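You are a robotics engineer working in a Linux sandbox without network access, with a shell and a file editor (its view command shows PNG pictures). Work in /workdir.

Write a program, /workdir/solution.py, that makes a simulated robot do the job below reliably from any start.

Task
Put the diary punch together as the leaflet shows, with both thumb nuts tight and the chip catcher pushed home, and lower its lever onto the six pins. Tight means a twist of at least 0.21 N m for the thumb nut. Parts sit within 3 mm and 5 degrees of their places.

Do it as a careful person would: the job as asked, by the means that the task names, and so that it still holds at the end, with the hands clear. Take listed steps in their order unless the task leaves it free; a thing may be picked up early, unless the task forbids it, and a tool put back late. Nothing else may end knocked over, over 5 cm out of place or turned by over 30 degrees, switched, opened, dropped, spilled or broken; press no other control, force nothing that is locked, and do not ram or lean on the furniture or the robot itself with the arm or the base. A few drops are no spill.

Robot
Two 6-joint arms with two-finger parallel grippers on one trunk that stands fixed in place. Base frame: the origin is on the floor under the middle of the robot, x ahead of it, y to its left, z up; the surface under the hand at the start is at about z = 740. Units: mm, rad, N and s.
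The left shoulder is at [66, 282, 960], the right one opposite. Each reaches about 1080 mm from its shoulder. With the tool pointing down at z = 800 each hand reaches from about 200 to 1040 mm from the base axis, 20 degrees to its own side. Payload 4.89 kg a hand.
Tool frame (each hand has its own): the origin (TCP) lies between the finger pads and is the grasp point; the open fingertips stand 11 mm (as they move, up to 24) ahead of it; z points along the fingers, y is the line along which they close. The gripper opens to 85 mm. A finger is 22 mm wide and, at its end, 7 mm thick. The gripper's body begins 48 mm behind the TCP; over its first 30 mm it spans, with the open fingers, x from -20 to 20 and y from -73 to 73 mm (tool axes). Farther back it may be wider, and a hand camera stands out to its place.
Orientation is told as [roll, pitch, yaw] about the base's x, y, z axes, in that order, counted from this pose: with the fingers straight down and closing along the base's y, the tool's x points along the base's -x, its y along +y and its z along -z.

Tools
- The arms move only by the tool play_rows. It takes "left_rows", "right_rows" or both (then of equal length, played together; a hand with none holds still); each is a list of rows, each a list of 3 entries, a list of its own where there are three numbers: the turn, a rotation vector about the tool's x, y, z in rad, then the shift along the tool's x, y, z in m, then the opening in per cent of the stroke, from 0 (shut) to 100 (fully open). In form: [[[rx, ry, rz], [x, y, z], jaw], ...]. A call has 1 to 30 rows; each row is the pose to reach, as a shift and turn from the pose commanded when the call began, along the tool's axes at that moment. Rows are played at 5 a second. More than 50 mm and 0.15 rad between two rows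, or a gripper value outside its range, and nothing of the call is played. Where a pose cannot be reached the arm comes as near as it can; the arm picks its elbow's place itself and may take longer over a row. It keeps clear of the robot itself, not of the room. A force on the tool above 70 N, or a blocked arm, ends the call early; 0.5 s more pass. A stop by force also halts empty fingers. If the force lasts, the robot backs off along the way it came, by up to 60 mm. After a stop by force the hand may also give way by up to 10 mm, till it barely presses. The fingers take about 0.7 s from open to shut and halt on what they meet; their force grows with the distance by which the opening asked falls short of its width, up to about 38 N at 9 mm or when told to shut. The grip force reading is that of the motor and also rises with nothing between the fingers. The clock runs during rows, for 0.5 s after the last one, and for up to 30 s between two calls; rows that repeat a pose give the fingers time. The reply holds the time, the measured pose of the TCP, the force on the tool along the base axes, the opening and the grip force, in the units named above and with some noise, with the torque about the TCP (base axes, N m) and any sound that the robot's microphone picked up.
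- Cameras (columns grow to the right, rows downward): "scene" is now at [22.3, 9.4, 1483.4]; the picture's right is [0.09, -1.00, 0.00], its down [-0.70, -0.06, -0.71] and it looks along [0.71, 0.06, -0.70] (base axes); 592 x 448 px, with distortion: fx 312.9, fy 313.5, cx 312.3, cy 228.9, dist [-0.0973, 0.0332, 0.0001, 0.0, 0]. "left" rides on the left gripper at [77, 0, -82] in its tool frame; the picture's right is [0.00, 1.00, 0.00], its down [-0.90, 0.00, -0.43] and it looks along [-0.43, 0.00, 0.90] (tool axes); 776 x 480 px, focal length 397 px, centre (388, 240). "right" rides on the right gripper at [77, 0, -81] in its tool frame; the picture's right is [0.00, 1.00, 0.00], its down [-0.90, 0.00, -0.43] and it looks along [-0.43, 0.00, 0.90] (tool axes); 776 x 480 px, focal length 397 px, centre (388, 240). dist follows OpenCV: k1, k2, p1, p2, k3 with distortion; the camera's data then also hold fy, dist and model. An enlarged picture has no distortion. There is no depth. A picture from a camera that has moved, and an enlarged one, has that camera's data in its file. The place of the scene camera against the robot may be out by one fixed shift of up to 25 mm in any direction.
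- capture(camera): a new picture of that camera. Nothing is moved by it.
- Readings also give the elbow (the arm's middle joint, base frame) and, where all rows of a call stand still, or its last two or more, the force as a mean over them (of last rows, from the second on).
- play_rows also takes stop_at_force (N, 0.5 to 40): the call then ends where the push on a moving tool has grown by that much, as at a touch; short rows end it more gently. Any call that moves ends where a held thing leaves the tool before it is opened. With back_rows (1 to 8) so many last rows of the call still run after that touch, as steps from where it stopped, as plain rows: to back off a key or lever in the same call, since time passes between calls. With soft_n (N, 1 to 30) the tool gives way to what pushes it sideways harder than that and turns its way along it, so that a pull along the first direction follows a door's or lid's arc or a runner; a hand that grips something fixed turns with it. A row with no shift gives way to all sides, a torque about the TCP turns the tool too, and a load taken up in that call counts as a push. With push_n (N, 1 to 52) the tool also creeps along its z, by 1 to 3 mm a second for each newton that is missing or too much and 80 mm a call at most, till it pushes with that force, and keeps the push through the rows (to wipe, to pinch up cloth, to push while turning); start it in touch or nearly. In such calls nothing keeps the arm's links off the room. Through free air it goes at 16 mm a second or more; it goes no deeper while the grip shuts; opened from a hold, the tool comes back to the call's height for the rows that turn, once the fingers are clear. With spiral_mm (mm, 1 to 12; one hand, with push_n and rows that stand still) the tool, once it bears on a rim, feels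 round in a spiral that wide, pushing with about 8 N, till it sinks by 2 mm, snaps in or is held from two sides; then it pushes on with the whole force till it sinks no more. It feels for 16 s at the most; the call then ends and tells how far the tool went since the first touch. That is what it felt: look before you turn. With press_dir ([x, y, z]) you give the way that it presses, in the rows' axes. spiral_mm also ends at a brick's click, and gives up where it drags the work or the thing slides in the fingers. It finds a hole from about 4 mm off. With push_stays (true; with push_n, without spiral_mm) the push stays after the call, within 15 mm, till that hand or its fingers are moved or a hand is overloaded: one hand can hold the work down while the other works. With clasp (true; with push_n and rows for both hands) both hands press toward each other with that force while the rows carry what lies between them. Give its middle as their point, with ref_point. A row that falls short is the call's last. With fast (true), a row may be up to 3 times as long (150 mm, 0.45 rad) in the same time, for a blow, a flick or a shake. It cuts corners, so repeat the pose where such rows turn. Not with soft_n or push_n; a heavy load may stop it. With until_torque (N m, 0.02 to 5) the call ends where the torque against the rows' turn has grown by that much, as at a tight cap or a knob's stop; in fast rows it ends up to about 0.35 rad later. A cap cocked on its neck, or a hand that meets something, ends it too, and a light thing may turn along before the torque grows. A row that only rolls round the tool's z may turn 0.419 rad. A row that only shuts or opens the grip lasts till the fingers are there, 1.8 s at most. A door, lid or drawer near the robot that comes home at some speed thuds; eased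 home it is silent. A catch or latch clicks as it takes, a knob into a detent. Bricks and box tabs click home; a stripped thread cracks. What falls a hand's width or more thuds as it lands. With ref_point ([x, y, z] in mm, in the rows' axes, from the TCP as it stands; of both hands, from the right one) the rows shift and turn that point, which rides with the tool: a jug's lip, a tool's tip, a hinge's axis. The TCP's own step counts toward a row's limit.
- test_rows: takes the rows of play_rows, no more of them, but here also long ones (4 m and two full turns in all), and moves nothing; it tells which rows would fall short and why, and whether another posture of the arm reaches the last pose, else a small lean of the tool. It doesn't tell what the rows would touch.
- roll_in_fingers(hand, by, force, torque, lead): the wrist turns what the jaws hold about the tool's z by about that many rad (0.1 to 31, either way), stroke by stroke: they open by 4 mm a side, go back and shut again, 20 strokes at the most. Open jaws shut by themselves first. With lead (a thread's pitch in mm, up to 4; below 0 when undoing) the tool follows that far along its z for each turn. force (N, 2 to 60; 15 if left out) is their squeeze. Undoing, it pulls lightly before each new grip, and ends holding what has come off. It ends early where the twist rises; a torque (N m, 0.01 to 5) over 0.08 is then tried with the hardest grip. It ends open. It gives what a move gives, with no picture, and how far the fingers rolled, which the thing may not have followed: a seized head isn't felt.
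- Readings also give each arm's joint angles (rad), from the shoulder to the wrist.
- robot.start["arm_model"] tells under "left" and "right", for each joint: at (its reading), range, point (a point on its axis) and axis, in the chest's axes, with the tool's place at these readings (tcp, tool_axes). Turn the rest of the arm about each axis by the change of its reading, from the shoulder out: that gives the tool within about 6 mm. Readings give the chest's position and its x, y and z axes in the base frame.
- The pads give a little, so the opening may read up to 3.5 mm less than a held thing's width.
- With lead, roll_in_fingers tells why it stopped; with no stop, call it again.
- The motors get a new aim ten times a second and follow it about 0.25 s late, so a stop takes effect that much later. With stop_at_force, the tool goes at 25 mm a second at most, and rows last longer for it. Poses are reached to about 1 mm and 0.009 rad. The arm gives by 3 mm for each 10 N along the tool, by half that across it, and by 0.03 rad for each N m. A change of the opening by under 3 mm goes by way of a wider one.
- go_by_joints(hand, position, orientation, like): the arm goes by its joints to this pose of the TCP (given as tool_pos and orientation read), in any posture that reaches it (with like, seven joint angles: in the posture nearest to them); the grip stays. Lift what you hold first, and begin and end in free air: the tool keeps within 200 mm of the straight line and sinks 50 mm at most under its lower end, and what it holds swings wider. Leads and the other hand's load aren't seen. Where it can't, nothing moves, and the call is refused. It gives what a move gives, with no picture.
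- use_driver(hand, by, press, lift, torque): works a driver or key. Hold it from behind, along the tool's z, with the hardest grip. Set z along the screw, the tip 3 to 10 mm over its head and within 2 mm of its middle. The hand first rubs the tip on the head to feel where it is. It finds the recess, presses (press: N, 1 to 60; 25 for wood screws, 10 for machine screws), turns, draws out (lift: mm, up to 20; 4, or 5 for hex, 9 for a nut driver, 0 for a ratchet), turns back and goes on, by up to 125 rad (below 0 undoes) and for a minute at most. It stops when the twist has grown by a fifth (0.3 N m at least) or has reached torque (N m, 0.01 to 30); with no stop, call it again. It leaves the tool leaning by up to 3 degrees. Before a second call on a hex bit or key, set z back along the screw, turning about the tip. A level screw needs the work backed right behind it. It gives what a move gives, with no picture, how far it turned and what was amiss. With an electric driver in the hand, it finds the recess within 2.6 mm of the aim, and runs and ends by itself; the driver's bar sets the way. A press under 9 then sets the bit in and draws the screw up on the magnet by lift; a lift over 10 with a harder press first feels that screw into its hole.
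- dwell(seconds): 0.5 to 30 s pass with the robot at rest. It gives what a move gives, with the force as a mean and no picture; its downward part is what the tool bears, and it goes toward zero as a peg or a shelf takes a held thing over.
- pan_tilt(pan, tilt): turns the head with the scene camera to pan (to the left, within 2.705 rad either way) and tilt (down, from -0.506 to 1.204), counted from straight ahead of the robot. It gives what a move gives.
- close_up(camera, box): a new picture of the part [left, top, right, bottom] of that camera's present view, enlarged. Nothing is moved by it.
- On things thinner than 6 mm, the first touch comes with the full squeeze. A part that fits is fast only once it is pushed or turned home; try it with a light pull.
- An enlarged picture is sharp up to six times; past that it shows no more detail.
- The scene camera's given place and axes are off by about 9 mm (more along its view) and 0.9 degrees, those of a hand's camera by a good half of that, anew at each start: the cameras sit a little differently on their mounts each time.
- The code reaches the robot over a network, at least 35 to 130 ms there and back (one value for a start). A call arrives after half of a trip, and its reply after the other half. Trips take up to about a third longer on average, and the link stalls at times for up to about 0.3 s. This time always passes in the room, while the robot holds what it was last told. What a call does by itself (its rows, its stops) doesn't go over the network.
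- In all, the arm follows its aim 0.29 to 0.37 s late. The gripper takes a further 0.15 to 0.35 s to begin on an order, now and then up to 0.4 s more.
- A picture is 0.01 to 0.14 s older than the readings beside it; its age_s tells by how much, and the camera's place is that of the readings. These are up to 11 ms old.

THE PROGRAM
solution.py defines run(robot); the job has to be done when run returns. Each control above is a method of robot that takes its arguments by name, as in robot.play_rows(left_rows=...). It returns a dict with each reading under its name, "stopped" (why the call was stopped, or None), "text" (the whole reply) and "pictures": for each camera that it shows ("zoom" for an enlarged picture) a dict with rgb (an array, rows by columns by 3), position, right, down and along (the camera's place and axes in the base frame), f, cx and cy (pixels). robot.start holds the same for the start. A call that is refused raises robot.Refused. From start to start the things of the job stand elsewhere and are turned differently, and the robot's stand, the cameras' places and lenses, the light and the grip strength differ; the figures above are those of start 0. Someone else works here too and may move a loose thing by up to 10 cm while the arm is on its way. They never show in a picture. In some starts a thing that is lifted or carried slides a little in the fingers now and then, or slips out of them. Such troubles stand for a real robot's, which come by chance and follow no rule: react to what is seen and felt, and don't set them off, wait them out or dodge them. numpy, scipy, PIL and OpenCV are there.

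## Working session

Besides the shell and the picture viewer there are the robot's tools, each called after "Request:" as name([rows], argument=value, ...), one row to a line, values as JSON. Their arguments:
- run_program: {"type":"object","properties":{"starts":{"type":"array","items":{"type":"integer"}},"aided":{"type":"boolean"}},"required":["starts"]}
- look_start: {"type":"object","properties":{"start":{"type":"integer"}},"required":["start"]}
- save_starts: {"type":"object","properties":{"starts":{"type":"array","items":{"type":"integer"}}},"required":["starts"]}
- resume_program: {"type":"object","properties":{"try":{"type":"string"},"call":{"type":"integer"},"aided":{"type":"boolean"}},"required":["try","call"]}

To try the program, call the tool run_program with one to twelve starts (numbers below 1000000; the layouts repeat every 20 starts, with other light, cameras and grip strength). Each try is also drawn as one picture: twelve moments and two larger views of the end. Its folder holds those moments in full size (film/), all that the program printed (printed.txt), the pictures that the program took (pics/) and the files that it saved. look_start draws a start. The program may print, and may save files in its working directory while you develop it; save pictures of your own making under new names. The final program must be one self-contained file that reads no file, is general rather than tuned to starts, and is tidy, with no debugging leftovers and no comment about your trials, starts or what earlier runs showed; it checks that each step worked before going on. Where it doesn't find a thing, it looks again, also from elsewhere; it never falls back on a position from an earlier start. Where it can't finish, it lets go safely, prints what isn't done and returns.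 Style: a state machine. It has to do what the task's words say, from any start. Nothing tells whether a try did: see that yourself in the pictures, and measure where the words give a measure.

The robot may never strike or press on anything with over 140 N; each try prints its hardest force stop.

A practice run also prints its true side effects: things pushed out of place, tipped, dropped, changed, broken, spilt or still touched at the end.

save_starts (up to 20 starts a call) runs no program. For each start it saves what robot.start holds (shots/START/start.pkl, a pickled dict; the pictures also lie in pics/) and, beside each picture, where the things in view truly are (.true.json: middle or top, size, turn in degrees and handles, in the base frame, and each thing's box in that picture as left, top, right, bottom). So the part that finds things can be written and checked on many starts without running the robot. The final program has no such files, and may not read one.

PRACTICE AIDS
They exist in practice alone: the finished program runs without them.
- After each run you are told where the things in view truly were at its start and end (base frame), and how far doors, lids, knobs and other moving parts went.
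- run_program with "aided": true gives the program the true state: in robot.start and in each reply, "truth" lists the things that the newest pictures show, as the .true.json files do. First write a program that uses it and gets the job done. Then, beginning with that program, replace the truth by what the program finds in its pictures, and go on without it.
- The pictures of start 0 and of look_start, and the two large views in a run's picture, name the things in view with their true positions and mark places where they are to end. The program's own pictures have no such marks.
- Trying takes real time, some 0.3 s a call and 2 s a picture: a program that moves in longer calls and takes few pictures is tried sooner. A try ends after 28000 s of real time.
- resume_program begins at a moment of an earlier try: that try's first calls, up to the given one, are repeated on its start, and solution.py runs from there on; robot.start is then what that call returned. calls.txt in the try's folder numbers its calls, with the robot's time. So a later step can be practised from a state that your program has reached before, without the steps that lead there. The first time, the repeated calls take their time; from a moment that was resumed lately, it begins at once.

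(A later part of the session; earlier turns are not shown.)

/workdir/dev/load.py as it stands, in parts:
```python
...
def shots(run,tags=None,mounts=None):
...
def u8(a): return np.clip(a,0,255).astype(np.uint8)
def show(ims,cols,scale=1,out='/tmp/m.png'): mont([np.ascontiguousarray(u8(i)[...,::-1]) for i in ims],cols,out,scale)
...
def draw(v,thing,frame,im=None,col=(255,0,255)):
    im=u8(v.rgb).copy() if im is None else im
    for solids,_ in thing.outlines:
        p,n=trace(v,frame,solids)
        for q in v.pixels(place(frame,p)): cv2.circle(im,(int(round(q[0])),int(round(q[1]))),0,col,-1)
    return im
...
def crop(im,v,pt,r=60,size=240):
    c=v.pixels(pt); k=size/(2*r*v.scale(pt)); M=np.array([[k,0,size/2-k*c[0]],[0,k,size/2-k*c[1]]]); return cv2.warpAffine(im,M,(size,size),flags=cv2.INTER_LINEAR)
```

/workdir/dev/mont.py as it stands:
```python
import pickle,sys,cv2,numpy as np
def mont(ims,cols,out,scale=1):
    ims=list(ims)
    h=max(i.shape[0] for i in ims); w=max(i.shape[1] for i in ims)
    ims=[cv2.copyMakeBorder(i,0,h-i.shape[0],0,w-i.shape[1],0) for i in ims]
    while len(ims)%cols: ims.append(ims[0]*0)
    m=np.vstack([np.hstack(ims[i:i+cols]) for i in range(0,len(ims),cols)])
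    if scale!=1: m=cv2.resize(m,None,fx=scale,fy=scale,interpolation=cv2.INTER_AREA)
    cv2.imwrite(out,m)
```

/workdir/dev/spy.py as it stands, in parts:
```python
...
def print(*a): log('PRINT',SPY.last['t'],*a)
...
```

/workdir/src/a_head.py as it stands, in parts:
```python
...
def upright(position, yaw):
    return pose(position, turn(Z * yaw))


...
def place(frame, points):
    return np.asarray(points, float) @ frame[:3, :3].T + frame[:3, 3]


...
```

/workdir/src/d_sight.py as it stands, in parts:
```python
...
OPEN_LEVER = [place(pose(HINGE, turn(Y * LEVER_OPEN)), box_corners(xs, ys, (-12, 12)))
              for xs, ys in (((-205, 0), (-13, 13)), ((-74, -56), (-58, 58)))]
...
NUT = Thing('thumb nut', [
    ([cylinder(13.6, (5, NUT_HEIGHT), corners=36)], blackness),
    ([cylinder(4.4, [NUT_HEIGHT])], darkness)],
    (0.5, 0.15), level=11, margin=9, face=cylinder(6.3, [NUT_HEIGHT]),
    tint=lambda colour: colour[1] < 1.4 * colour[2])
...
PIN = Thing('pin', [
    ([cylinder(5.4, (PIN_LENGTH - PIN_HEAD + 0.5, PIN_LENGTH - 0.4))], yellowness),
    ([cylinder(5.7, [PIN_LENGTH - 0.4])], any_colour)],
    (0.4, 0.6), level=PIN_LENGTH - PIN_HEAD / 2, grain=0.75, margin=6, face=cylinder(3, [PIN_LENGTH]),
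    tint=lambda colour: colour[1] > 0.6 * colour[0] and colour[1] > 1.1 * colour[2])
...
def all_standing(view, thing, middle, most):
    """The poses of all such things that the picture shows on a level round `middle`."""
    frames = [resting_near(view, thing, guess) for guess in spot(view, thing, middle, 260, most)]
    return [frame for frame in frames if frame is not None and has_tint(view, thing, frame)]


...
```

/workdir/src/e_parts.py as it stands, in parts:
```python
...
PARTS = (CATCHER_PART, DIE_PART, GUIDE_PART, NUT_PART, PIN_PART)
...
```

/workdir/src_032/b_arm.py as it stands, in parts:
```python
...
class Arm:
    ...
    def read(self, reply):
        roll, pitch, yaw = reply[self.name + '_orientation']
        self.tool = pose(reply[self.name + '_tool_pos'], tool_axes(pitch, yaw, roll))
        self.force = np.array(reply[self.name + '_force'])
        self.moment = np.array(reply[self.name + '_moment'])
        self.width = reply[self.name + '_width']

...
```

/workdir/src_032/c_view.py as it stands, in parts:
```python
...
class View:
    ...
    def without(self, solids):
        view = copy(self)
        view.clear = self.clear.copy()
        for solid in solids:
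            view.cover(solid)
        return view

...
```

```bash
cd /workdir; sed -n 78,95p runs/039_start102/calls.txt | cut -c1-300; ls runs/039_start102/film; cat runs/039_start102/printed.txt | cut -c1-400; sed -n 1,40p runs/039_start102/log.txt | cut -c1-200; cat dev/spy.py
```

```text
78 152.8 s play_rows
79 156.2 s play_rows
80 157.7 s play_rows
81 159.4 s play_rows
82 159.6 s close_up
83 164.1 s play_rows
84 166.2 s play_rows
85 168.1 s play_rows
86 173.5 s play_rows
87 178.6 s play_rows
88 178.7 s close_up
89 180.1 s play_rows
90 182.6 s play_rows
91 182.7 s close_up
92 184.3 s play_rows
93 186.0 s play_rows
94 189.4 s play_rows
95 189.5 s close_up
00_0s.png
01_36s.png
02_70s.png
03_114s.png
04_145s.png
05_204s.png
06_257s.png
07_360s.png
08_451s.png
09_626s.png
10_750s.png
11_834s.png
 pic 0 call 3 t 6.6 FIND_PUNCH  scene
 pic 1 call 5 t 12.0 FIND_PUNCH calibrate right
 pic 2 call 7 t 16.2 FIND_PUNCH calibrate right
 pic 3 call 9 t 20.6 FIND_PUNCH calibrate right
 pic 4 call 11 t 24.5 FIND_PUNCH calibrate right
   24.5 calibrate right [814.7  49.7 740.4] 0.28682863553184423
 pic 5 call 13 t 28.4 FIND_PUNCH overview right
    see thumb nut 1 [ 731.6 -145.3  740.4] d [-0.2 -0.8  0. ] 0.3 sup [1.0, 1.0] err [-0.4 -0.3  0.4] tilt 0
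    see thumb nut 1 [ 791.7 -255.2  740.4] d [-1.2  0.2 -0. ] 0.1 sup [0.74, 1.0] err [ 0.7 -0.2  0.4] tilt 0
    see thumb nut 1 [925.2  37.8 740.4] d [2.4 0.3 0. ] 0.0 sup [0.62, 0.31] err [193.2 182.8   0.4] tilt 0
    see pin 1 [ 810.2 -210.8  745.4] d [-1.   0.2 -0. ] 0.1 sup [0.94, 1.0] err [ 0.2 -0.8  0.4] tilt 0
    see pin 1 [ 810.  -170.7  745.4] d [-0.4 -0.3 -0. ] 0.1 sup [0.94, 1.0] err [-0.  -0.7  0.4] tilt 0
    see pin 1 [ 809.9 -130.3  745.4] d [-1.2 -0.4 -0. ] 0.0 sup [1.0, 0.88] err [-0.1 -0.3  0.4] tilt 0
    see pin 1 [ 860.1 -170.3  745.4] d [0.2 0.2 0. ] 0.0 sup [0.81, 0.88] err [ 0.1 -0.3  0.4] tilt 0
    see pin 1 [ 860.2 -210.4  745.4] d [ 0.3 -0.2  0. ] 0.1 sup [0.69, 0.94] err [ 0.2 -0.4  0.4] tilt 0
    see pin 1 [ 860.  -130.2  745.4] d [0.9 0.5 0. ] 0.1 sup [0.75, 0.75] err [ 0.  -0.2  0.4] tilt 0
    see pin 1 [821.2 -19.6 745.4] d [ 1.  -0.6 -0. ] 0.0 sup [0.44, 0.62] err [ 11.2 110.4   0.4] tilt 0
 pic 6 call 16 t 40.4 FIND_PUNCH calibrate left
 pic 7 call 18 t 44.5 FIND_PUNCH calibrate left
 pic 8 call 20 t 48.9 FIND_PUNCH calibrate left
 pic 9 call 22 t 52.8 FIND_PUNCH calibrate left
   52.8 calibrate left [814.8  49.4 740.5] -0.0795841786697592
 pic 10 call 24 t 56.6 FIND_PUNCH overview left
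    see chip catcher 1 [714.9 296.7 740.6] d [ 0.8 -0.8  0.1] 1.0 sup [1.0] err [ 0.3 -0.7  0.6] tilt 0
    see die plate 1 [890.4 289.2 752.6] d [ 0.3 -0.2  0.1] 0.1 sup [0.95, 0.97] err [ 0.4 -0.8  0.6] tilt 0
    see die plate 1 [817.3 293.5 752.6] d [-0.3  0.3  0.1] 0.7 sup [1.0, 1.0] err [-72.7   3.5   0.6] tilt 0
    see pin guide 1 [890.8 289.2 740.6] d [-0.5 -0.3  0.1] 0.1 sup [0.76, 0.96] err [73.8 -4.8  0.6] tilt 0
    see pin guide 1 [817.6 293.5 740.7] d [-0.   0.3  0.1] 0.7 sup [1.0, 1.0] err [ 0.6 -0.5  0.7] tilt 0
   56.6 choose_grasp left yaw 0.51 -0.00 lean 0.30 w 18 cost 0.0 reach 329 184
 pic 11 call 26 t 64.1 CATCHER sight_again left
    see chip catcher 1 [714.4 296.6 740.9] d [-0.5 -0.1  0.3] 0.1 sup [0.91] err [-0.2 -0.8  0.9] tilt 0
 pic 12 call 29 t 68.1 CATCHER sight_again left
    see chip catcher 1 [715.3 296.8 740.6] d [ 0.9  0.2 -0.4] 0.1 sup [0.94] err [ 0.7 -0.6  0.6] tilt 0
   69.7 take chip catcher w 18.0 25.3
 pic 13 call 33 t 75.4 CATCHER follow_slide left
    see chip catcher 1 [695.2  50.3 771.2] d [ 1.  -0.  -0.5] 0.2 sup [0.98] err [0.2 0.3 1.2] tilt 0
   91.9 push_home True [-0.4 -0.   0.9] [-0.4  0.3 -1.7]
 pic 14 call 44 t 95.3 CATCHER examine left
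    see chip catcher 1 [806.9  49.3 746.1] d [ 0.1 -0.1 -0.4] 0.0 sup [0.99] err [-0.1 -0.7  0.1] tilt 0
   95.3 choose_grasp left yaw -1.57 -1.57 lean 0.00 w 30 cost 0.0 reach 62 62


# ---- development logging
import pickle, builtins, traceback, time
np.set_printoptions(suppress=True,precision=1,linewidth=200)
META=[]; LOG=open('log.txt','w')
def log(*a): builtins.print(*a,file=LOG,flush=True)
def print(*a): log('PRINT',SPY.last['t'],*a)
class Spy:
    def __init__(s,r): s.r=r; s.start=r.start; s.Refused=r.Refused; s.last=r.start; s.n=0; s.job=None; s.truth=[]
    def __getattr__(s,n):
        f=getattr(s.r,n)
        def g(**k):
            s.n+=1
            r=f(**k); before=s.last
            if 't' in r: s.last=r
            if 'left the tool' in (r.get('stopped') or ''):
                h=[x for x in('left','right') if x+'_rows' in k][0]; log('   SLIP',[f.name for f in traceback.extract_stack()[-6:-2]],before['t'],before[h+'_tool_pos'],before[h+'_width'],'->',r['t'],r[h+'_tool_pos'],r[h+'_width'],len(k[h+'_rows']))
            st=r.get('stopped')
            if st and 'changed by' not in st and 'torque grew' not in st: log('   stop:',r['t'],st[:110])
            if st and 'torque grew' in st: log('     tq',r['t'],st[:260])
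            ex=[l for l in r['text'].split('\n') if 'sound' in l or 'heard' in l or 'thud' in l or 'click' in l or 'crack' in l]
            if ex: log('   sound:',s.last['t'],ex)
            if n in('capture','close_up'):
                p=list(r['pictures'].values())[0]; s.truth=r.get('truth',[])
                tag=s.job.state.name+' '+'/'.join(f.name for f in traceback.extract_stack()[:-1] if f.name in('calibrate','overview','measure_round','search_flat','sight_again','follow_slide','examine','lever_angle'))
                arm=[a for a in s.job.bench.arms if a.name==k['camera']]
                META.append(dict(tag=tag,cam=k['camera'],mount=arm[0].mount.copy() if arm else None,pic={a:b for a,b in p.items() if a!='rgb'},truth=s.truth,read={a:b for a,b in s.last.items() if a not in('pictures','text','truth','arm_model')}))
                log(' pic',len(META)-1,'call',s.n,'t',s.last['t'],tag,k['camera'])
            return r
        return g
TRUE={'chip catcher':'chip catcher','die plate':'die plate','pin guide':'pin guide','thumb nut':'thumb nut','pin':'punch pin'}
def error(thing,F):
    best=None
    for t in SPY.truth:
        if t['name']==TRUE.get(thing.name):
            c=np.array([*t['centre'][:2],t['foot_top_z'][0]])
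            if 'catch' in t['name']: c=c+11*turn(Z*np.radians(t['yaw']+90))[:,0]
            if best is None or np.linalg.norm(F[:3,3]-c)<np.linalg.norm(best[0]): best=(F[:3,3]-c,t.get('tilt'))
    return '' if best is None else 'err %s tilt %s'%best
def best_sighting(views,thing,guesses,spread,reach,pivot=None):
    ss=[measure(views,thing,g,spread,reach,pivot) for g in guesses]
    b=max(filter(None,ss),key=lambda s:sum(s.support),default=None); s=b or max(ss,key=lambda s:sum(s.support))
    if b or 'overview' not in META[-1]['tag']:
        log('    see' if b else '    NOT',thing.name,len(ss),s.frame[:3,3],'d',s.frame[:3,3]-guesses[0][:3,3],'%.1f'%np.degrees(gap(s.frame,guesses[0])[1]),'sup',[round(float(x),2) for x in s.support],error(thing,s.frame))
    return b.frame if b else None
def wrap(cls,name,after):
    f=getattr(cls,name); static=isinstance(cls.__dict__[name],staticmethod)
    def g(*a,**k):
        r=f(*a,**k); log('  ',SPY.last['t'],name,*after(r,*a,**k)); return r
    setattr(cls,name,staticmethod(g) if static else g)
wrap(Bench,'calibrate',lambda r,b,a:(a.name,b.punch[:3,3],np.degrees(heading(b.punch))))
wrap(Bench,'choose_grasp',lambda r,b,p,f,g:(r[0].name,'yaw %.2f %.2f'%(tool_yaw(r[1]@r[2].tool),tool_yaw(g@r[2].tool)),'lean %.2f'%np.arccos(min(1,-(r[1]@r[2].tool)[2,2])),'w',r[2].width,'cost %.1f'%r[2].cost,'reach %.0f %.0f'%(r[0].spare_reach(b.raised(r[1]@r[2].tool)),r[0].spare_reach(b.raised(g@r[2].tool)))))
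wrap(Bench,'measure_round',lambda r,b,th,p:(p,None if r is None else (place(r,Z*(23.5 if th.name=='pin' else 9)),r[:3,2].round(2).tolist()),[(t['centre'],t['tilt']) for t in SPY.truth if t['name']==TRUE[th.name] and t['centre'][2]<805]))
wrap(Bench,'take',lambda r,b,p,f,s:(p.thing.name,'w',b.hold.arm.width,b.hold.arm.squeeze))
wrap(Bench,'push_home',lambda r,b,s:(r,b.hold.frame[:3,3]-s.frame[:3,3],b.hold.arm.force))
wrap(Arm,'search_hole',lambda r,a,*k:('SPIRAL',a.tool[:3,3]))
wrap(Job,'twist_nut',lambda r,a,o:(r,a.squeeze))
wrap(Job,'lever_angle',lambda r,j,a,e:(r if r is None else np.degrees(r),))
_read=Arm.read
def read(a,r): _read(a,r); a.squeeze=r[a.name+'_grasp_force']
Arm.read=read
_play=Arm.play
def play(a,poses,**o):
    r=_play(a,poses,**o)
    if 'until_torque' in o: log('     stroke',a.width,a.squeeze,a.force,a.moment[2],bool(r))
    return r
Arm.play=play
def run(robot):
    global SPY
    SPY=Spy(robot); t0=time.process_time()
    try:
        SPY.job=Job(SPY); SPY.job.run()
    except Exception: log('CRASH',traceback.format_exc()); builtins.print('CRASH')
    finally: pickle.dump(META,open('meta.pkl','wb')); log('calls',SPY.n,'cpu',time.process_time()-t0)
```

View /workdir/runs/039_start102/film.png

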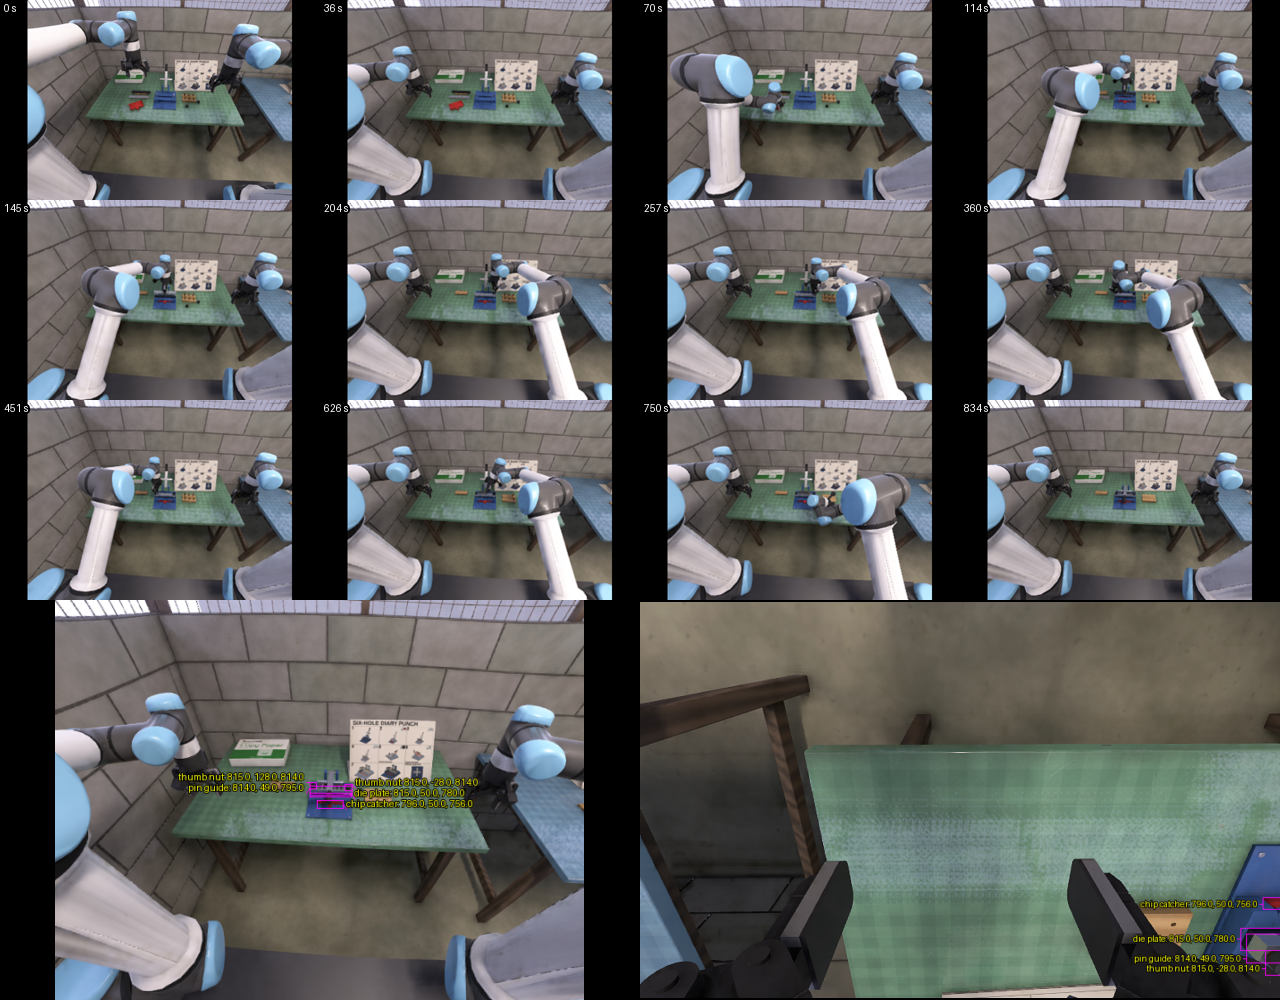

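```bash
cd /workdir; cat src/c_view.py src/d_sight.py
```

```text
# --------------------------------------------------------------------------
# Pictures
# --------------------------------------------------------------------------

def given_pose(picture):
    axes = np.array([picture['right'], picture['down'], picture['along']]).T
    return pose(picture['position'], Rotation.from_matrix(axes).as_matrix())


def box_corners(xs, ys, zs):
    return np.array(list(product(xs, ys, zs)), float)


def fingertip(width):
    """How far ahead of the TCP the fingers end at this opening."""
    return np.sqrt(57.0 ** 2 - (width / 2 - 5) ** 2) - 32.5


def gripper_solids(width):
    """Convex pieces of the gripper at this opening, in the tool's frame."""
    half, tip = width / 2, fingertip(width)
    solids = []
    for side in (1, -1):
        root = box_corners((-12, 12), (side * half, side * (half + 14)), (tip - 38,))
        end = box_corners((-11, 11), (side * half, side * (half + 8)), (tip,))
        joint = box_corners((-20, 20), (side * (half + 2), side * (half + 32)), (tip - 52, tip - 38))
        body = box_corners((-20, 20), (side * 6, side * 73), (-60,))
        solids += [np.vstack([root, end]), np.vstack([joint, body])]
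    return solids


class View:
    """A picture with its camera. A hand's camera is placed by that hand's tool."""

    def __init__(self, picture, arm=None):
        self.rgb = cv2.GaussianBlur(picture['rgb'].astype(np.float32), (0, 0), 0.6)
        self.focal = np.array([picture['f'], picture.get('fy', picture['f'])])
        self.centre = np.array([picture['cx'], picture['cy']]) - 0.5
        self.radial = tuple(picture.get('dist', (0, 0)))[:2]
        self.clear = np.ones(self.rgb.shape[:2], np.uint8)
        self.believed = arm.tool @ arm.mount if arm else given_pose(picture)
        self.camera = self.believed
        if arm:
            for solid in gripper_solids(arm.width):
                self.cover(place(arm.tool, solid))

    @property
    def eye(self):
        return self.camera[:3, 3]

    def pixels(self, points):
        seen = (np.asarray(points, float) - self.eye) @ self.camera[:3, :3]
        flat = seen[..., :2] / np.maximum(seen[..., 2:], 1.0)
        if any(self.radial):
            square = np.minimum((flat ** 2).sum(-1, keepdims=True), 4.0)
            flat = flat * (1 + self.radial[0] * square + self.radial[1] * square ** 2)
        return flat * self.focal + self.centre

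    def scale(self, point):
        """Pixels to the mm at this point."""
        return self.focal[0] / max((point - self.eye) @ self.camera[:3, 2], 1.0)

    def cover(self, solid):
        """Leaves out of account what lies behind this convex solid."""
        corners = np.clip(self.pixels(solid), -2e4, 2e4)
        cv2.fillConvexPoly(self.clear, cv2.convexHull(np.round(corners).astype(np.int32)), 0)

    def without(self, solids):
        view = copy(self)
        view.clear = self.clear.copy()
        for solid in solids:
            view.cover(solid)
        return view

    @staticmethod
    def sample(image, pixels, method=cv2.INTER_LINEAR):
        pixels = np.clip(pixels, -1e4, 1e4).astype(np.float32)
        return cv2.remap(image, pixels[..., 0], pixels[..., 1], method)

    def shows(self, pixels):
        return self.sample(self.clear, pixels, cv2.INTER_NEAREST) > 0

    def colours(self, points):
        return self.sample(self.rgb, self.pixels(points)[None])[0]


# --------------------------------------------------------------------------
# What the things look like
# --------------------------------------------------------------------------

def bevelled(xs, ys, zs, bevel):
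    spans = np.array([xs, ys, zs], float)
    return np.vstack([box_corners(*(spans + np.outer(1 - axis, (bevel, -bevel)))) for axis in np.eye(3)])


def cylinder(radius, zs, at=(0, 0), corners=20):
    angles = np.linspace(0, 2 * np.pi, corners, endpoint=False)
    return np.array([(at[0] + radius * np.cos(angle), at[1] + radius * np.sin(angle), z)
                     for z in zs for angle in angles])


def any_colour(colours):
    return colours / 2


def any_hue(colours):
    return 100 * np.diff(np.log(colours + 15))


def blueness(colours):
    return colours[..., 2] - colours[..., 1]


def redness(colours):
    return colours[..., 0] - colours[..., 1]


def yellowness(colours):
    return 100 * np.log((colours[..., 1] + 15) / (colours[..., 2] + 15))


def darkness(colours):
    return -80 * np.log(colours.mean(-1) + 15)


def lightness(colours):
    return -darkness(colours)


def blackness(colours):
    """High for black, and low for any colour, even where it lies in deep shadow."""
    red, green, blue = np.moveaxis(colours, -1, 0)
    hue = (np.minimum(red, blue) - green) / (colours.mean(-1) + 15)
    return 0.6 * colours.min(-1) - 0.8 * colours.max(-1) + 100 * hue


@dataclass
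class Thing:
    """A thing's looks.

    `outlines`: pairs of convex solids and a shade that is higher within their joint
    outline than outside it, or just differs if it is a vector. The first one is searched
    for from above, at the height `level`, within `margin` of it or else on the `face`.
    `least_support`: the share of each outline that a picture has to bear out.
    `tint`: a test of the face's colour, given against the picture's brightness.
    `least_shade`: from where on the first outline's shade tells it from the table.
    `rest`: its pose on a level floor, if it does not stand on its underside.
    """
    name: str
    outlines: list
    least_support: tuple
    level: float = 0.0
    yaws: tuple = (0.0,)
    grain: float = 1.0
    margin: float = 0.0
    face: np.ndarray = None
    tint: callable = None
    least_shade: float = 0.0
    rest: np.ndarray = field(default_factory=pose)

    def roughly(self):
        return replace(self, least_support=0.75 * np.array(self.least_support))


def holes(bore, level, at_studs):
    return ([cylinder(bore, [level], (0, y)) for y in PIN_HOLES_Y]
            + [cylinder(bore + 1.2, [at_studs], (0, y)) for y in (-STUD_Y, STUD_Y)])


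def bar(name, thickness, bore, tint):
    top = box_corners(BAR_SIDES, BAR_ENDS, [thickness])
    face = box_corners((-11, -8, 8, 11), np.linspace(-87, 87, 13), [thickness])
    return Thing(name, [(holes(bore, thickness, thickness), darkness), ([top], any_colour)], (0.3, 0.6),
                 level=thickness, yaws=np.radians(np.arange(-90, 90, 2)), grain=1.25, face=face, tint=tint)


def tipped_bar(thickness, tipping):
    """The pose of a bar that has been tipped by this turn vector, and touches a level floor."""
    about_middle = pose(axes=turn(tipping)) @ pose(-Z * thickness / 2)
    corners = place(about_middle, box_corners(BAR_SIDES, BAR_ENDS, (0, thickness)))
    return shifted(about_middle, -Z * corners[:, 2].min())


def on_its_side(thing, outlines, least_support):
    face = box_corners([BAR_SIDES[1]], np.linspace(-87, 87, 13), [thing.level / 2])
    return replace(thing, outlines=outlines, least_support=least_support, level=np.ptp(BAR_SIDES), margin=8,
                   face=face, rest=tipped_bar(thing.level, -Y * np.pi / 2))


def guide_face(xs, soles, arch):
    """Three flat pieces: a face of the pin guide that shows its two feet."""
    return [box_corners(xs, ys, zs) for ys, zs in (((-92, -63), soles), ((-64, 64), arch), ((63, 92), soles))]


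PUNCH_SOLIDS = [bevelled((-125.2, 100.2), (-100.2, 100.2), (-0.5, PLATE_TOP), 1),
                bevelled((TUNNEL_MOUTH, 80.2), (-96.2, 96.2), (0, BLOCK_TOP), 0.4),
                bevelled((52.2, 78), (20.4, 31.9), (0, 112.7), 2),
                bevelled((52.2, 78), (-31.9, -20.4), (0, 112.7), 2)]
PUNCH = Thing('punch', [
    (PUNCH_SOLIDS, blueness),
    ([box_corners((-7.6, 7.6), (-62, 62), [BLOCK_TOP])], darkness),
    ([cylinder(4.2, [6.5], (-112.3, y)) for y in (-88.2, 88.2)], redness)],
    (0.6, 0, 0), level=15, yaws=np.radians(np.arange(-42, 43, 3)), grain=4, margin=30)
TUNNEL_WALLS = [box_corners((TUNNEL_MOUTH - 1, 80), ys, zs) for ys, zs in (
    ((-96, 96), (29, BLOCK_TOP)), ((-96, -61), (PLATE_TOP, BLOCK_TOP)), ((61, 96), (PLATE_TOP, BLOCK_TOP)))]
STUDS = [cylinder(4, (BLOCK_TOP, STUD_TOP), (0, y)) for y in (-STUD_Y, STUD_Y)]
OPEN_LEVER = [place(pose(HINGE, turn(Y * LEVER_OPEN)), box_corners(xs, ys, (-12, 12)))
              for xs, ys in (((-205, 0), (-13, 13)), ((-74, -56), (-58, 58)))]
LEVER = Thing('lever', [([cylinder(11, (140, 200)) @ turn(-Y * np.pi / 2).T], blackness)], (0.5,))
CATCHER_SOLIDS = [bevelled((-33.2, 33.2), (-60.3, 60.3), (-0.5, 21.2), 2.8),
                  bevelled((-55, -25), (-9, 9), (2, 19.5), 1.7)]
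CATCHER = Thing('chip catcher', [(CATCHER_SOLIDS, redness)], (0.55,),
                level=12, yaws=np.radians(np.arange(-180, 180, 5)), grain=2, margin=12)
UNDER_DIE = box_corners((-23, 23), (-60, 60), (-DIE_REST, 0))
DIE = bar('die plate', DIE_THICK, 2.8, lambda colour: colour.mean() < 1.1)
GUIDE = bar('pin guide', GUIDE_THICK, 3.15, lambda colour: colour.mean() >= 1.1)
DIE_ON_EDGE = on_its_side(DIE, [
    ([box_corners(BAR_SIDES, BAR_ENDS, (0, DIE_THICK))], darkness),
    ([box_corners(BAR_SIDES[1:], BAR_ENDS, (0, DIE_THICK))], any_colour)], (0.3, 0.7))
GUIDE_ON_SIDE = on_its_side(GUIDE, [
    (guide_face(BAR_SIDES[1:], (0, GUIDE_THICK), (GUIDE_FOOT, GUIDE_THICK)), lightness)], (0.7,))
GUIDE_ON_BACK = replace(GUIDE, rest=tipped_bar(GUIDE_THICK, Y * np.pi), outlines=[
    (holes(3.15, GUIDE_FOOT, 0), darkness), (guide_face(BAR_SIDES, [0], [GUIDE_FOOT]), any_colour)])
NUT = Thing('thumb nut', [
    ([cylinder(13.6, (5, NUT_HEIGHT), corners=36)], blackness),
    ([cylinder(4.4, [NUT_HEIGHT])], darkness)],
    (0.5, 0.15), level=11, margin=9, face=cylinder(6.3, [NUT_HEIGHT]),
    tint=lambda colour: colour[1] < 1.4 * colour[2])
LYING_NUT = replace(NUT, least_support=(0.45, 0, 0), least_shade=-40, outlines=NUT.outlines + [
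    ([cylinder(8.2, (0, 4.5))], yellowness)])
PIN = Thing('pin', [
    ([cylinder(5.4, (PIN_LENGTH - PIN_HEAD + 0.5, PIN_LENGTH - 0.4))], yellowness),
    ([cylinder(5.7, [PIN_LENGTH - 0.4])], any_colour)],
    (0.4, 0.6), level=PIN_LENGTH - PIN_HEAD / 2, grain=0.75, margin=6, face=cylinder(3, [PIN_LENGTH]),
    tint=lambda colour: colour[1] > 0.6 * colour[0] and colour[1] > 1.1 * colour[2])
PIN_SHAFT = [np.vstack([cylinder(1.6, [0]), cylinder(3, (2, 15))]), cylinder(4.8, (17, 35))]
HELD_PIN = replace(PIN, least_support=(0.15, 0.25, 0.2), outlines=[
    PIN.outlines[0], ([cylinder(5.5, [PIN_LENGTH - 0.2])], lightness), (PIN_SHAFT, any_colour)])
LYING_PIN = replace(PIN, least_support=(0.4, 0.4), least_shade=55, outlines=[
    PIN.outlines[0], (PIN_SHAFT + PIN.outlines[0][0], any_hue)])


# --------------------------------------------------------------------------
# Finding and measuring them
# --------------------------------------------------------------------------

SLANT_SPREAD = (4, 4, 8, 0.12, 0.12, 0.08)


def top_view(view, middle, half, grain):
    """The picture laid out flat on a level square. Gives its points, colours and what is seen."""
    steps = np.arange(-half, half + grain, grain)
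    points = middle + np.stack([*np.meshgrid(steps, steps), np.zeros((len(steps),) * 2)], -1)
    pixels = view.pixels(points)
    return points, view.sample(view.rgb, pixels), view.shows(pixels)


def stencil(solids, yaw, grain, size):
    mask = np.zeros((2 * size + 1,) * 2, np.uint8)
    for solid in solids:
        corners = (solid @ turn(Z * yaw).T)[:, :2] / grain + size
        cv2.fillConvexPoly(mask, cv2.convexHull(np.round(16 * corners).astype(np.int32)), 1, shift=4)
    return mask


def spot(view, thing, middle, half, most=4):
    """Rough poses of things like this one that stand on a level square, best first."""
    solids, shade = thing.outlines[0]
    solids = [place(thing.rest, solid) for solid in solids]
    points, colours, seen = top_view(view, middle + Z * thing.level, half, thing.grain)
    if not seen.any():
        return []
    shades = shade(colours)
    shades = np.where(seen, shades - np.median(shades[seen]), 0).astype(np.float32)
    size = int((np.linalg.norm(np.vstack(solids)[:, :2], axis=1).max() + 10 + thing.margin) / thing.grain)

    padded = (fft.next_fast_len(len(shades) + size, real=True),) * 2
    plain, squared = fft.rfft2(shades, padded), fft.rfft2(shades ** 2, padded)

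    def means(mask, *spectra):
        kernel = fft.rfft2(mask[::-1, ::-1].astype(np.float32) / int(mask.sum()), padded)
        kept = slice(size, size + len(shades))
        return [fft.irfft2(spectrum * kernel, padded)[kept, kept] for spectrum in spectra]

    best, best_yaw = np.zeros_like(shades), np.zeros_like(shades)
    for yaw in thing.yaws:
        inside = stencil(solids, yaw, thing.grain, size)
        if thing.margin:
            window = cv2.distanceTransform(1 - inside, cv2.DIST_L2, 3) * thing.grain < thing.margin
        else:
            window = stencil([place(thing.rest, thing.face)], yaw, thing.grain, size)
        level, square = means(window, plain, squared)
        scatter = np.sqrt(np.maximum(square - level ** 2, 0) + SHADE_NOISE ** 2)
        balance = float(np.sqrt(inside.sum() / (window.sum() - inside.sum())))
        likeness = (means(inside, plain)[0] - level) * balance / scatter
        best_yaw[likeness > best] = yaw
        best = np.maximum(best, likeness)
    found = []
    while len(found) < most and best.max() > 0.45:
        peak = np.unravel_index(best.argmax(), best.shape)
        found.append(upright(points[peak] - Z * thing.level, best_yaw[peak]) @ thing.rest)
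        best[np.linalg.norm(points - points[peak], axis=-1) < 22] = 0
    return found


def trace(view, frame, solids):
    """Points of the solids on their joint outline in a picture, with its outward normals."""
    points, normals, borders = [], [], []
    for solid in solids:
        pixels = view.pixels(place(frame, solid))
        order = cv2.convexHull(pixels.astype(np.float32), returnPoints=False)[:, 0]
        corners, pixels = solid[order], pixels[order]
        sides = np.roll(pixels, -1, 0) - pixels
        outward = unit(sides[:, ::-1] * (1, -1))
        ends = np.concatenate([[0], np.cumsum(np.linalg.norm(sides, axis=1))])
        along = np.linspace(0, ends[-1], int(np.clip(ends[-1] / 3, 16, 300)), endpoint=False) + 0.01
        side = np.clip(np.searchsorted(ends, along) - 1, 0, len(sides) - 1)
        share = (along - ends[side]) / np.maximum(np.diff(ends)[side], 1e-6)
        points.append(corners[side] + share[:, None] * (np.roll(corners, -1, 0) - corners)[side])
        normals.append(outward[side])
        borders.append((outward, (outward * pixels).sum(1)))
    points, normals = np.vstack(points), np.vstack(normals)
    outside = view.pixels(place(frame, points)) + 1.5 * normals
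    free = view.shows(outside[None])[0]
    for outward, offsets in borders:
        free &= (outside @ outward.T > offsets).any(1)
    return points[free], normals[free]


def nearby_edges(view, pixels, normals, shade, reach):
    """Where the picture has an edge within `reach` pixels along each normal, and how strong."""
    step = max(reach / 12, 0.5)
    offsets = step * np.arange(-round(reach / step) - 3, round(reach / step) + 4)
    lines = pixels[:, None] + offsets[:, None] * normals[:, None]
    colours = view.sample(view.rgb, lines)
    drop = shade(colours[:, :-4]) - shade(colours[:, 4:])
    if drop.ndim > 2:
        drop = np.linalg.norm(drop, axis=-1)
    seen = view.shows(lines)
    drop, offsets = drop * (seen[:, :-4] & seen[:, 4:]), offsets[2:-2]
    peaks = (drop[:, 1:-1] >= drop[:, :-2]) & (drop[:, 1:-1] >= drop[:, 2:])
    merit = drop[:, 1:-1] * peaks * (1 - 0.5 * (offsets[1:-1] / offsets[-1]) ** 2)
    rows, best = np.arange(len(drop)), merit.argmax(1) + 1
    before, peak, after = drop[rows, best - 1], drop[rows, best], drop[rows, best + 1]
    offset = offsets[best] + step * np.clip((after - before) / (2 * (2 * peak - before - after) + 1e-6), -1, 1)
    return pixels + offset[:, None] * normals, merit.max(1)


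@dataclass
class Sighting:
    """A measured pose, with the share of each outline that the pictures bear out."""
    thing: Thing
    frame: np.ndarray
    support: list
    mount_error: np.ndarray = None

    def __bool__(self):
        return bool(np.all(np.greater_equal(self.support, self.thing.least_support)))


def measure(views, thing, guess, spread, reach, pivot=None, calibrate=False):
    """Fits a thing's outlines to the edges in the pictures.

    `spread`: how far off the guess may be along and about its own axes, or those of
    `pivot`. `reach`: how far from their places the edges are looked for. With
    `calibrate` the way that the camera sits on its mount is fitted too.
    """
    pivot = guess if pivot is None else pivot
    from_pivot = inverse(pivot) @ guess
    spread = np.concatenate([spread, MOUNT_SPREAD if calibrate else []])
    state = np.zeros(len(spread))

    def frame_at(state):
        change = state * spread
        if calibrate:
            for view in views:
                view.camera = view.believed @ nudge(change[6:])
        return pivot @ nudge(change[:6]) @ from_pivot

    def misses(state):
        frame = frame_at(state)
        return np.concatenate([((view.pixels(place(frame, points)) - edges) * normals).sum(1) / scale
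                               for view, scale, points, normals, edges in matches])

    for reach in np.geomspace(reach, 1.0, 5):
        frame, matches, strengths, owners = frame_at(state), [], [], []
        for view in views:
            scale = view.scale(place(frame, Z * thing.level))
            for number, (solids, shade) in enumerate(thing.outlines):
                points, normals = trace(view, frame, solids)
                if len(points):
                    edges, strength = nearby_edges(view, view.pixels(place(frame, points)), normals,
                                                   shade, max(reach * scale, 2.0))
                    matches.append((view, scale, points, normals, edges))
                    strengths.append(strength)
                    owners += [number] * len(points)
        if not matches:
            return Sighting(thing, guess, [0.0] * len(thing.outlines))
        strengths, owners = np.concatenate(strengths), np.array(owners)
        for _ in range(3):
            miss = misses(state)
            slopes = np.array([misses(state + 1e-3 * axis) - miss for axis in np.eye(len(state))]) / 1e-3
            weights = np.clip(strengths / 12, 0, 1) ** 2 / (1 + (miss / (0.3 * reach)) ** 2) / reach ** 2
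            state = state - np.linalg.solve((slopes * weights) @ slopes.T + np.eye(len(state)),
                                            (slopes * weights) @ miss + state)
    scales = np.concatenate([np.full(len(points), scale) for _, scale, points, _, _ in matches])
    borne_out = (np.abs(misses(state)) < 0.3 + 0.6 / scales) & (strengths > 5)
    support = [borne_out[owners == number].sum() / max((owners == number).sum(), 16)
               for number in range(len(thing.outlines))]
    return Sighting(thing, frame_at(state), support, nudge((state * spread)[6:]) if calibrate else None)


def best_sighting(views, thing, guesses, spread, reach, pivot=None):
    """The pose that the pictures bear out best, or None."""
    sightings = [measure(views, thing, guess, spread, reach, pivot) for guess in guesses]
    best = max(filter(None, sightings), key=lambda sighting: sum(sighting.support), default=None)
    return best.frame if best else None


def resting_near(view, thing, guess):
    """The pose of a thing that rests near this guess and as high, or None."""
    return best_sighting([view], thing, [guess], (4, 4, 0.3, 0, 0, 0.08), 5, pose(guess[:3, 3]))


def has_tint(view, thing, frame):
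    if thing.tint is None:
        return True
    brightness = np.median(view.rgb.mean(-1)[view.clear > 0])
    return thing.tint(np.median(view.colours(place(frame, thing.face)), 0) / brightness)


def all_standing(view, thing, middle, most):
    """The poses of all such things that the picture shows on a level round `middle`."""
    frames = [resting_near(view, thing, guess) for guess in spot(view, thing, middle, 260, most)]
    return [frame for frame in frames if frame is not None and has_tint(view, thing, frame)]


def flat_things(view, looks, middle):
    """Rough poses of the floor under things with these looks. They may lie on the edge of another."""
    slants = [pose(axes=turn(0.25 * way)) for way in (0 * X, X, -X, Y, -Y)]
    for thing, height in product(looks, (0, 20, 40)):
        for guess in spot(view, thing, middle + Z * height, 260, 2):
            if has_tint(view, thing, guess):
                floor = guess @ inverse(thing.rest)
                guesses = [floor @ slant @ thing.rest for slant in slants]
                frame = best_sighting([view], thing.roughly(), guesses, SLANT_SPREAD, 7, floor)
                if frame is not None:
                    yield frame @ inverse(thing.rest)


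def flat_pose(views, looks, floor):
    """The pose of what lies about here, by the look that the pictures bear out best, or None."""
    sightings = [measure(views, thing, floor @ upright(X * aside, yaw) @ thing.rest, SLANT_SPREAD, 6, floor)
                 for thing, aside, yaw in product(looks, (0, -8, 8), (0, np.pi))]
    best = max(filter(None, sightings), key=lambda sighting: np.mean(sighting.support), default=None)
    return best.frame if best else None


def patches(view, thing, point):
    """What has the shade of a round thing's widest piece and, as far off as `point`, its size.

    Gives how well each pixel suits, and the middles of the patches, the likeliest first.
    """
    solids, shade = thing.outlines[0]
    width = 2 * solids[0][:, 0].max() * view.scale(point)
    weights = np.clip((shade(view.rgb) - thing.least_shade) / 20, 0, 1) * view.clear
    disc = cv2.getStructuringElement(cv2.MORPH_ELLIPSE, (2 * round(width / 9) + 1,) * 2)
    mask = ndimage.binary_fill_holes(cv2.morphologyEx(np.uint8(weights > 0), cv2.MORPH_CLOSE, disc))
    mask = cv2.morphologyEx(np.uint8(mask), cv2.MORPH_OPEN, disc)
    _, labels, stats, middles = cv2.connectedComponentsWithStats(mask)
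    extent = np.maximum(stats[:, cv2.CC_STAT_WIDTH], stats[:, cv2.CC_STAT_HEIGHT])
    mass = np.bincount(labels.ravel(), weights.ravel()) * (extent < 2.8 * width) / width ** 2
    likeliest = [label for label in np.argsort(-np.minimum(mass, 1)) if mass[label] > 0.15]
    return np.float32(np.isin(labels, likeliest) * (0.5 + 0.5 * weights)), middles[likeliest]


def round_things(view, thing, middle):
    """Where the lines of sight to what may be such round things meet the level of `middle`."""
    rays = [view.camera[:3, :3] @ (*((pixel - view.centre) / view.focal), 1)
            for pixel in patches(view, thing, middle)[1]]
    return [view.eye + ray * (middle[2] - view.eye[2]) / ray[2] for ray in rays if ray[2] < -0.5]


def tilted(thing, point, axis):
    """The pose of a round thing with its widest piece at this point, and its y downhill."""
    downhill = unit(axis * axis[2] - Z)
    return pose(point - thing.level * axis, np.array([np.cross(downhill, axis), downhill, axis]).T)


def round_pose(views, thing, near):
    """The pose of a round thing over about this point of the table, however it lies, or None."""
    steps, heights = np.arange(-40, 41, 1.5), np.arange(-20, 81, 1.5)
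    points = near + box_corners(steps, steps, heights).reshape(len(steps), -1, 3)
    votes = sum(view.sample(patches(view, thing, near)[0], view.pixels(points)) for view in views)
    radius = thing.outlines[0][0][0][:, 0].max()
    votes = ndimage.gaussian_filter(votes.reshape(len(steps), len(steps), -1) ** 3, radius / 2, mode='constant')
    point = points.reshape(-1, 3)[votes.argmax()]
    guesses = [tilted(thing, point, turn(Z * yaw) @ turn(Y * tilt) @ Z)
               for tilt in np.linspace(0.01, np.pi - 0.01, 9)
               for yaw in np.linspace(0, 2 * np.pi, int(28 * np.sin(tilt)) + 1, endpoint=False)]
    guesses += spot(views[0], thing, near, 45, 2)
    frame = best_sighting(views, thing, guesses, (2, 2, 3, 0.1, 0.1, 0.1), 4, pose(point))
    if frame is None:
        return None
    point = place(frame, Z * thing.level)
    if frame[2, 2] < UPRIGHT:
        return tilted(thing, point, frame[:3, 2])
    return best_sighting(views, thing, [pose(point - Z * thing.level)], (2, 2, 2, 0, 0, 0), 3)
```

```bash
cd /workdir; mkdir -p data; cp -r runs/039_start* data/ 2>/dev/null; ls data | head -100 | tr '\n' ' '; cat dev/load.py; cat dev/ed.py; cat dev/build.sh; df -h /workdir | tail -1
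```

```text
015_start2 015_start3 015_start4 015_start5 018_start10 018_start11 018_start12 018_start13 018_start14 018_start15 018_start6 018_start7 018_start8 018_start9 020_start16 020_start17 021_start23 021_start26 022_start0 022_start1 022_start2 022_start3 022_start4 022_start5 023_start0 023_start1 023_start2 024_start10 024_start6 024_start7 024_start8 024_start9 025_start0 025_start1 025_start6 025_start9 026_start0 026_start12 026_start15 026_start6 026_start9 027_start32 027_start33 027_start34 027_start35 027_start36 027_start37 027_start38 027_start39 027_start40 027_start41 027_start42 027_start43 028_start1 028_start14 028_start19 028_start6 029_start44 029_start45 029_start46 029_start47 029_start48 029_start49 029_start50 029_start51 029_start52 029_start53 029_start54 029_start55 030_start0 030_start1 030_start11 030_start12 030_start2 030_start3 030_start4 030_start5 031_start0 031_start1 031_start11 031_start12 031_start2 031_start3 031_start4 031_start5 032_start56 032_start57 032_start58 032_start59 032_start60 032_start61 032_start62 032_start63 032_start64 032_start65 032_start66 032_start67 033_start11 033_start12 033_start2 import pickle,glob,os,sys,json,time,numpy as np
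from PIL import Image
sys.path.insert(0,'/workdir/dev')
from mont import mont
for f in sorted(glob.glob('/workdir/src/[a-g]_*.py')):
    _s=open(f).read().replace("    return Sighting(thing, frame_at(state), support","    measure.debug = matches, misses(state), strengths; return Sighting(thing, frame_at(state), support")
    exec(compile(_s,f,'exec'))
def wrapped(a): return (a+np.pi)%(2*np.pi)-np.pi
np.set_printoptions(suppress=True,precision=2,linewidth=160)
class FakeArm:
    def __init__(s,name,read,mount):
        s.name=name; s.mount=mount
        r,p,y=read[name+'_orientation']; s.tool=pose(read[name+'_tool_pos'],tool_axes(p,y,r)); s.width=read[name+'_width']
def shots(run,tags=None,mounts=None):
    d=run if os.path.isdir(run) else glob.glob('/workdir/data/*'+run+'*')[0]
    meta=pickle.load(open(d+'/meta.pkl','rb'))
    files=[f for f in sorted(glob.glob(d+'/pics/*.png'),key=lambda f:int(os.path.basename(f).split('_')[0])) if not os.path.basename(f).startswith('000_')]
    if mounts is None and os.path.exists(d+'/mounts.pkl'): mounts=pickle.load(open(d+'/mounts.pkl','rb'))
    out=[]
    if not mounts:
        mounts={}
        for m in meta:
            if m['cam']!='scene' and m['cam'] not in mounts: mounts[m['cam']]=inverse(FakeArm(m['cam'],m['read'],0).tool)@given_pose(m['pic'])
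    for i,(m,f) in enumerate(zip(meta,files)):
        if tags and not any(m['tag'].startswith(t) for t in tags): continue
        p=dict(m['pic']); p['rgb']=np.array(Image.open(f).convert('RGB'))
        arm=None if m['cam']=='scene' else FakeArm(m['cam'],m['read'],m['mount'] if 'mount' in m else mounts[m['cam']])
        v=View(p,arm); v.tag=m['tag']; v.truth=m['truth']; v.arm=arm; v.cam=m['cam']; v.i=i; v.run=os.path.basename(d); v.picture=p
        out.append(v)
    return out
RUNS=sorted(glob.glob('/workdir/data/*'))
def u8(a): return np.clip(a,0,255).astype(np.uint8)
def show(ims,cols,scale=1,out='/tmp/m.png'): mont([np.ascontiguousarray(u8(i)[...,::-1]) for i in ims],cols,out,scale)
P0=upright([815,50,740],0)
def draw(v,thing,frame,im=None,col=(255,0,255)):
    im=u8(v.rgb).copy() if im is None else im
    for solids,_ in thing.outlines:
        p,n=trace(v,frame,solids)
        for q in v.pixels(place(frame,p)): cv2.circle(im,(int(round(q[0])),int(round(q[1]))),0,col,-1)
    return im
def resid(v,k=2,box=None):
    im=cv2.resize(u8(v.rgb),None,fx=k,fy=k,interpolation=cv2.INTER_CUBIC)
    ms,miss,st=measure.debug; i=0
    for view,scale,points,normals,edges in ms:
        m=miss[i:i+len(points)]; i+=len(points)
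        if view is not v: continue
        for e,n,d in zip(edges,normals,m):
            a=(e+n*d*scale+0.5)*k-0.5; b=a-n*d*10*k
            cv2.line(im,tuple(int(round(x)) for x in a),tuple(int(round(x)) for x in b),(255,255,0) if d<0 else (255,0,255),1)
    return im
NAMES={'chip catcher':'CATCHER','die plate':'DIE','pin guide':'GUIDE','thumb nut':'NUT','punch pin':'PIN'}
def truths(v,name):
    out=[]
    for t in v.truth:
        if t['name']!=name: continue
        T=upright([*t['centre'][:2],t['foot_top_z'][0]],np.radians(t['yaw']+90) if name not in('thumb nut','punch pin') else 0)
        if 'catch' in name:
            T=T@pose([11,0,0])
        out.append(T)
    return out
def axis_hit(v,z=740):
    r=v.camera[:3,2]; return v.eye+r*(z-v.eye[2])/r[2]
def crop(im,v,pt,r=60,size=240):
    c=v.pixels(pt); k=size/(2*r*v.scale(pt)); M=np.array([[k,0,size/2-k*c[0]],[0,k,size/2-k*c[1]]]); return cv2.warpAffine(im,M,(size,size),flags=cv2.INTER_LINEAR)
def sub(s,a,b):
    assert s.count(a)==1,(s.count(a),a); return s.replace(a,b)
def between(s,a,b,new):
    i=s.index(a); j=s.index(b,i); return s[:i]+new+s[j:]
class F:
    def __init__(f,p): f.p='/workdir/src/'+p; f.s=open(f.p).read()
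    def sub(f,a,b): f.s=sub(f.s,a,b); return f
    def between(f,a,b,n): f.s=between(f.s,a,b,n); return f
    def save(f): open(f.p,'w').write(f.s)
cd /workdir; python3 - <<'PY'
import glob
open('solution.py','w').write('\n\n\n'.join(open(f).read().strip('\n') for f in sorted(glob.glob('src/[a-g]_*.py')))+'\n')
PY
[ "$1" = spy ] && cat dev/spy.py >> solution.py; [ -n "$2" ] && cat $2 >> solution.py; python3 -c "import ast;ast.parse(open('solution.py').read())"; wc -l solution.py
/dev/vda        252G   20G   62G  25% /
```

```bash
cd /workdir; cat > /tmp/a.py <<'E'
exec(open('/workdir/dev/load.py').read())
v=[s for s in shots('/workdir/data/039_start102') if s.i==5][0]
P=upright([814.7,49.7,740.4],0.005)
walls=[place(P,s) for s in OPEN_LEVER]
w=v.without(walls)
im=u8(v.rgb).copy()
im2=im.copy(); im2[w.clear==0]//=3
f=upright([925.2,37.8,740.4],0)
im=draw(v,NUT,f,im); im=draw(v,PIN,upright([821.2,-19.6,745.4],0),im)
show([im,im2,cv2.resize(crop(im,v,f[:3,3],50,480),(776,480)),cv2.resize(crop(u8(v.rgb),v,f[:3,3],50,480),(776,480))],2,0.8)
for part in PARTS:
    print(part.thing.name,[x[:3,3] for x in all_standing(w,part.thing,np.array([780,-180,740.4])+Z*part.floor,part.count+3)])
E
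python3 /tmp/a.py
```

```text
chip catcher []
die plate []
pin guide []
thumb nut [array([ 731.63, -145.29,  740.4 ]), array([ 791.69, -255.25,  740.39]), array([925.23,  37.77, 740.41])]
pin [array([ 810.17, -210.79,  745.4 ]), array([ 809.99, -170.74,  745.4 ]), array([ 809.92, -130.31,  745.4 ]), array([ 860.08, -170.25,  745.4 ]), array([ 860.05, -130.22,  745.4 ]), array([ 860.17, -210.37,  745.4 ])]
```

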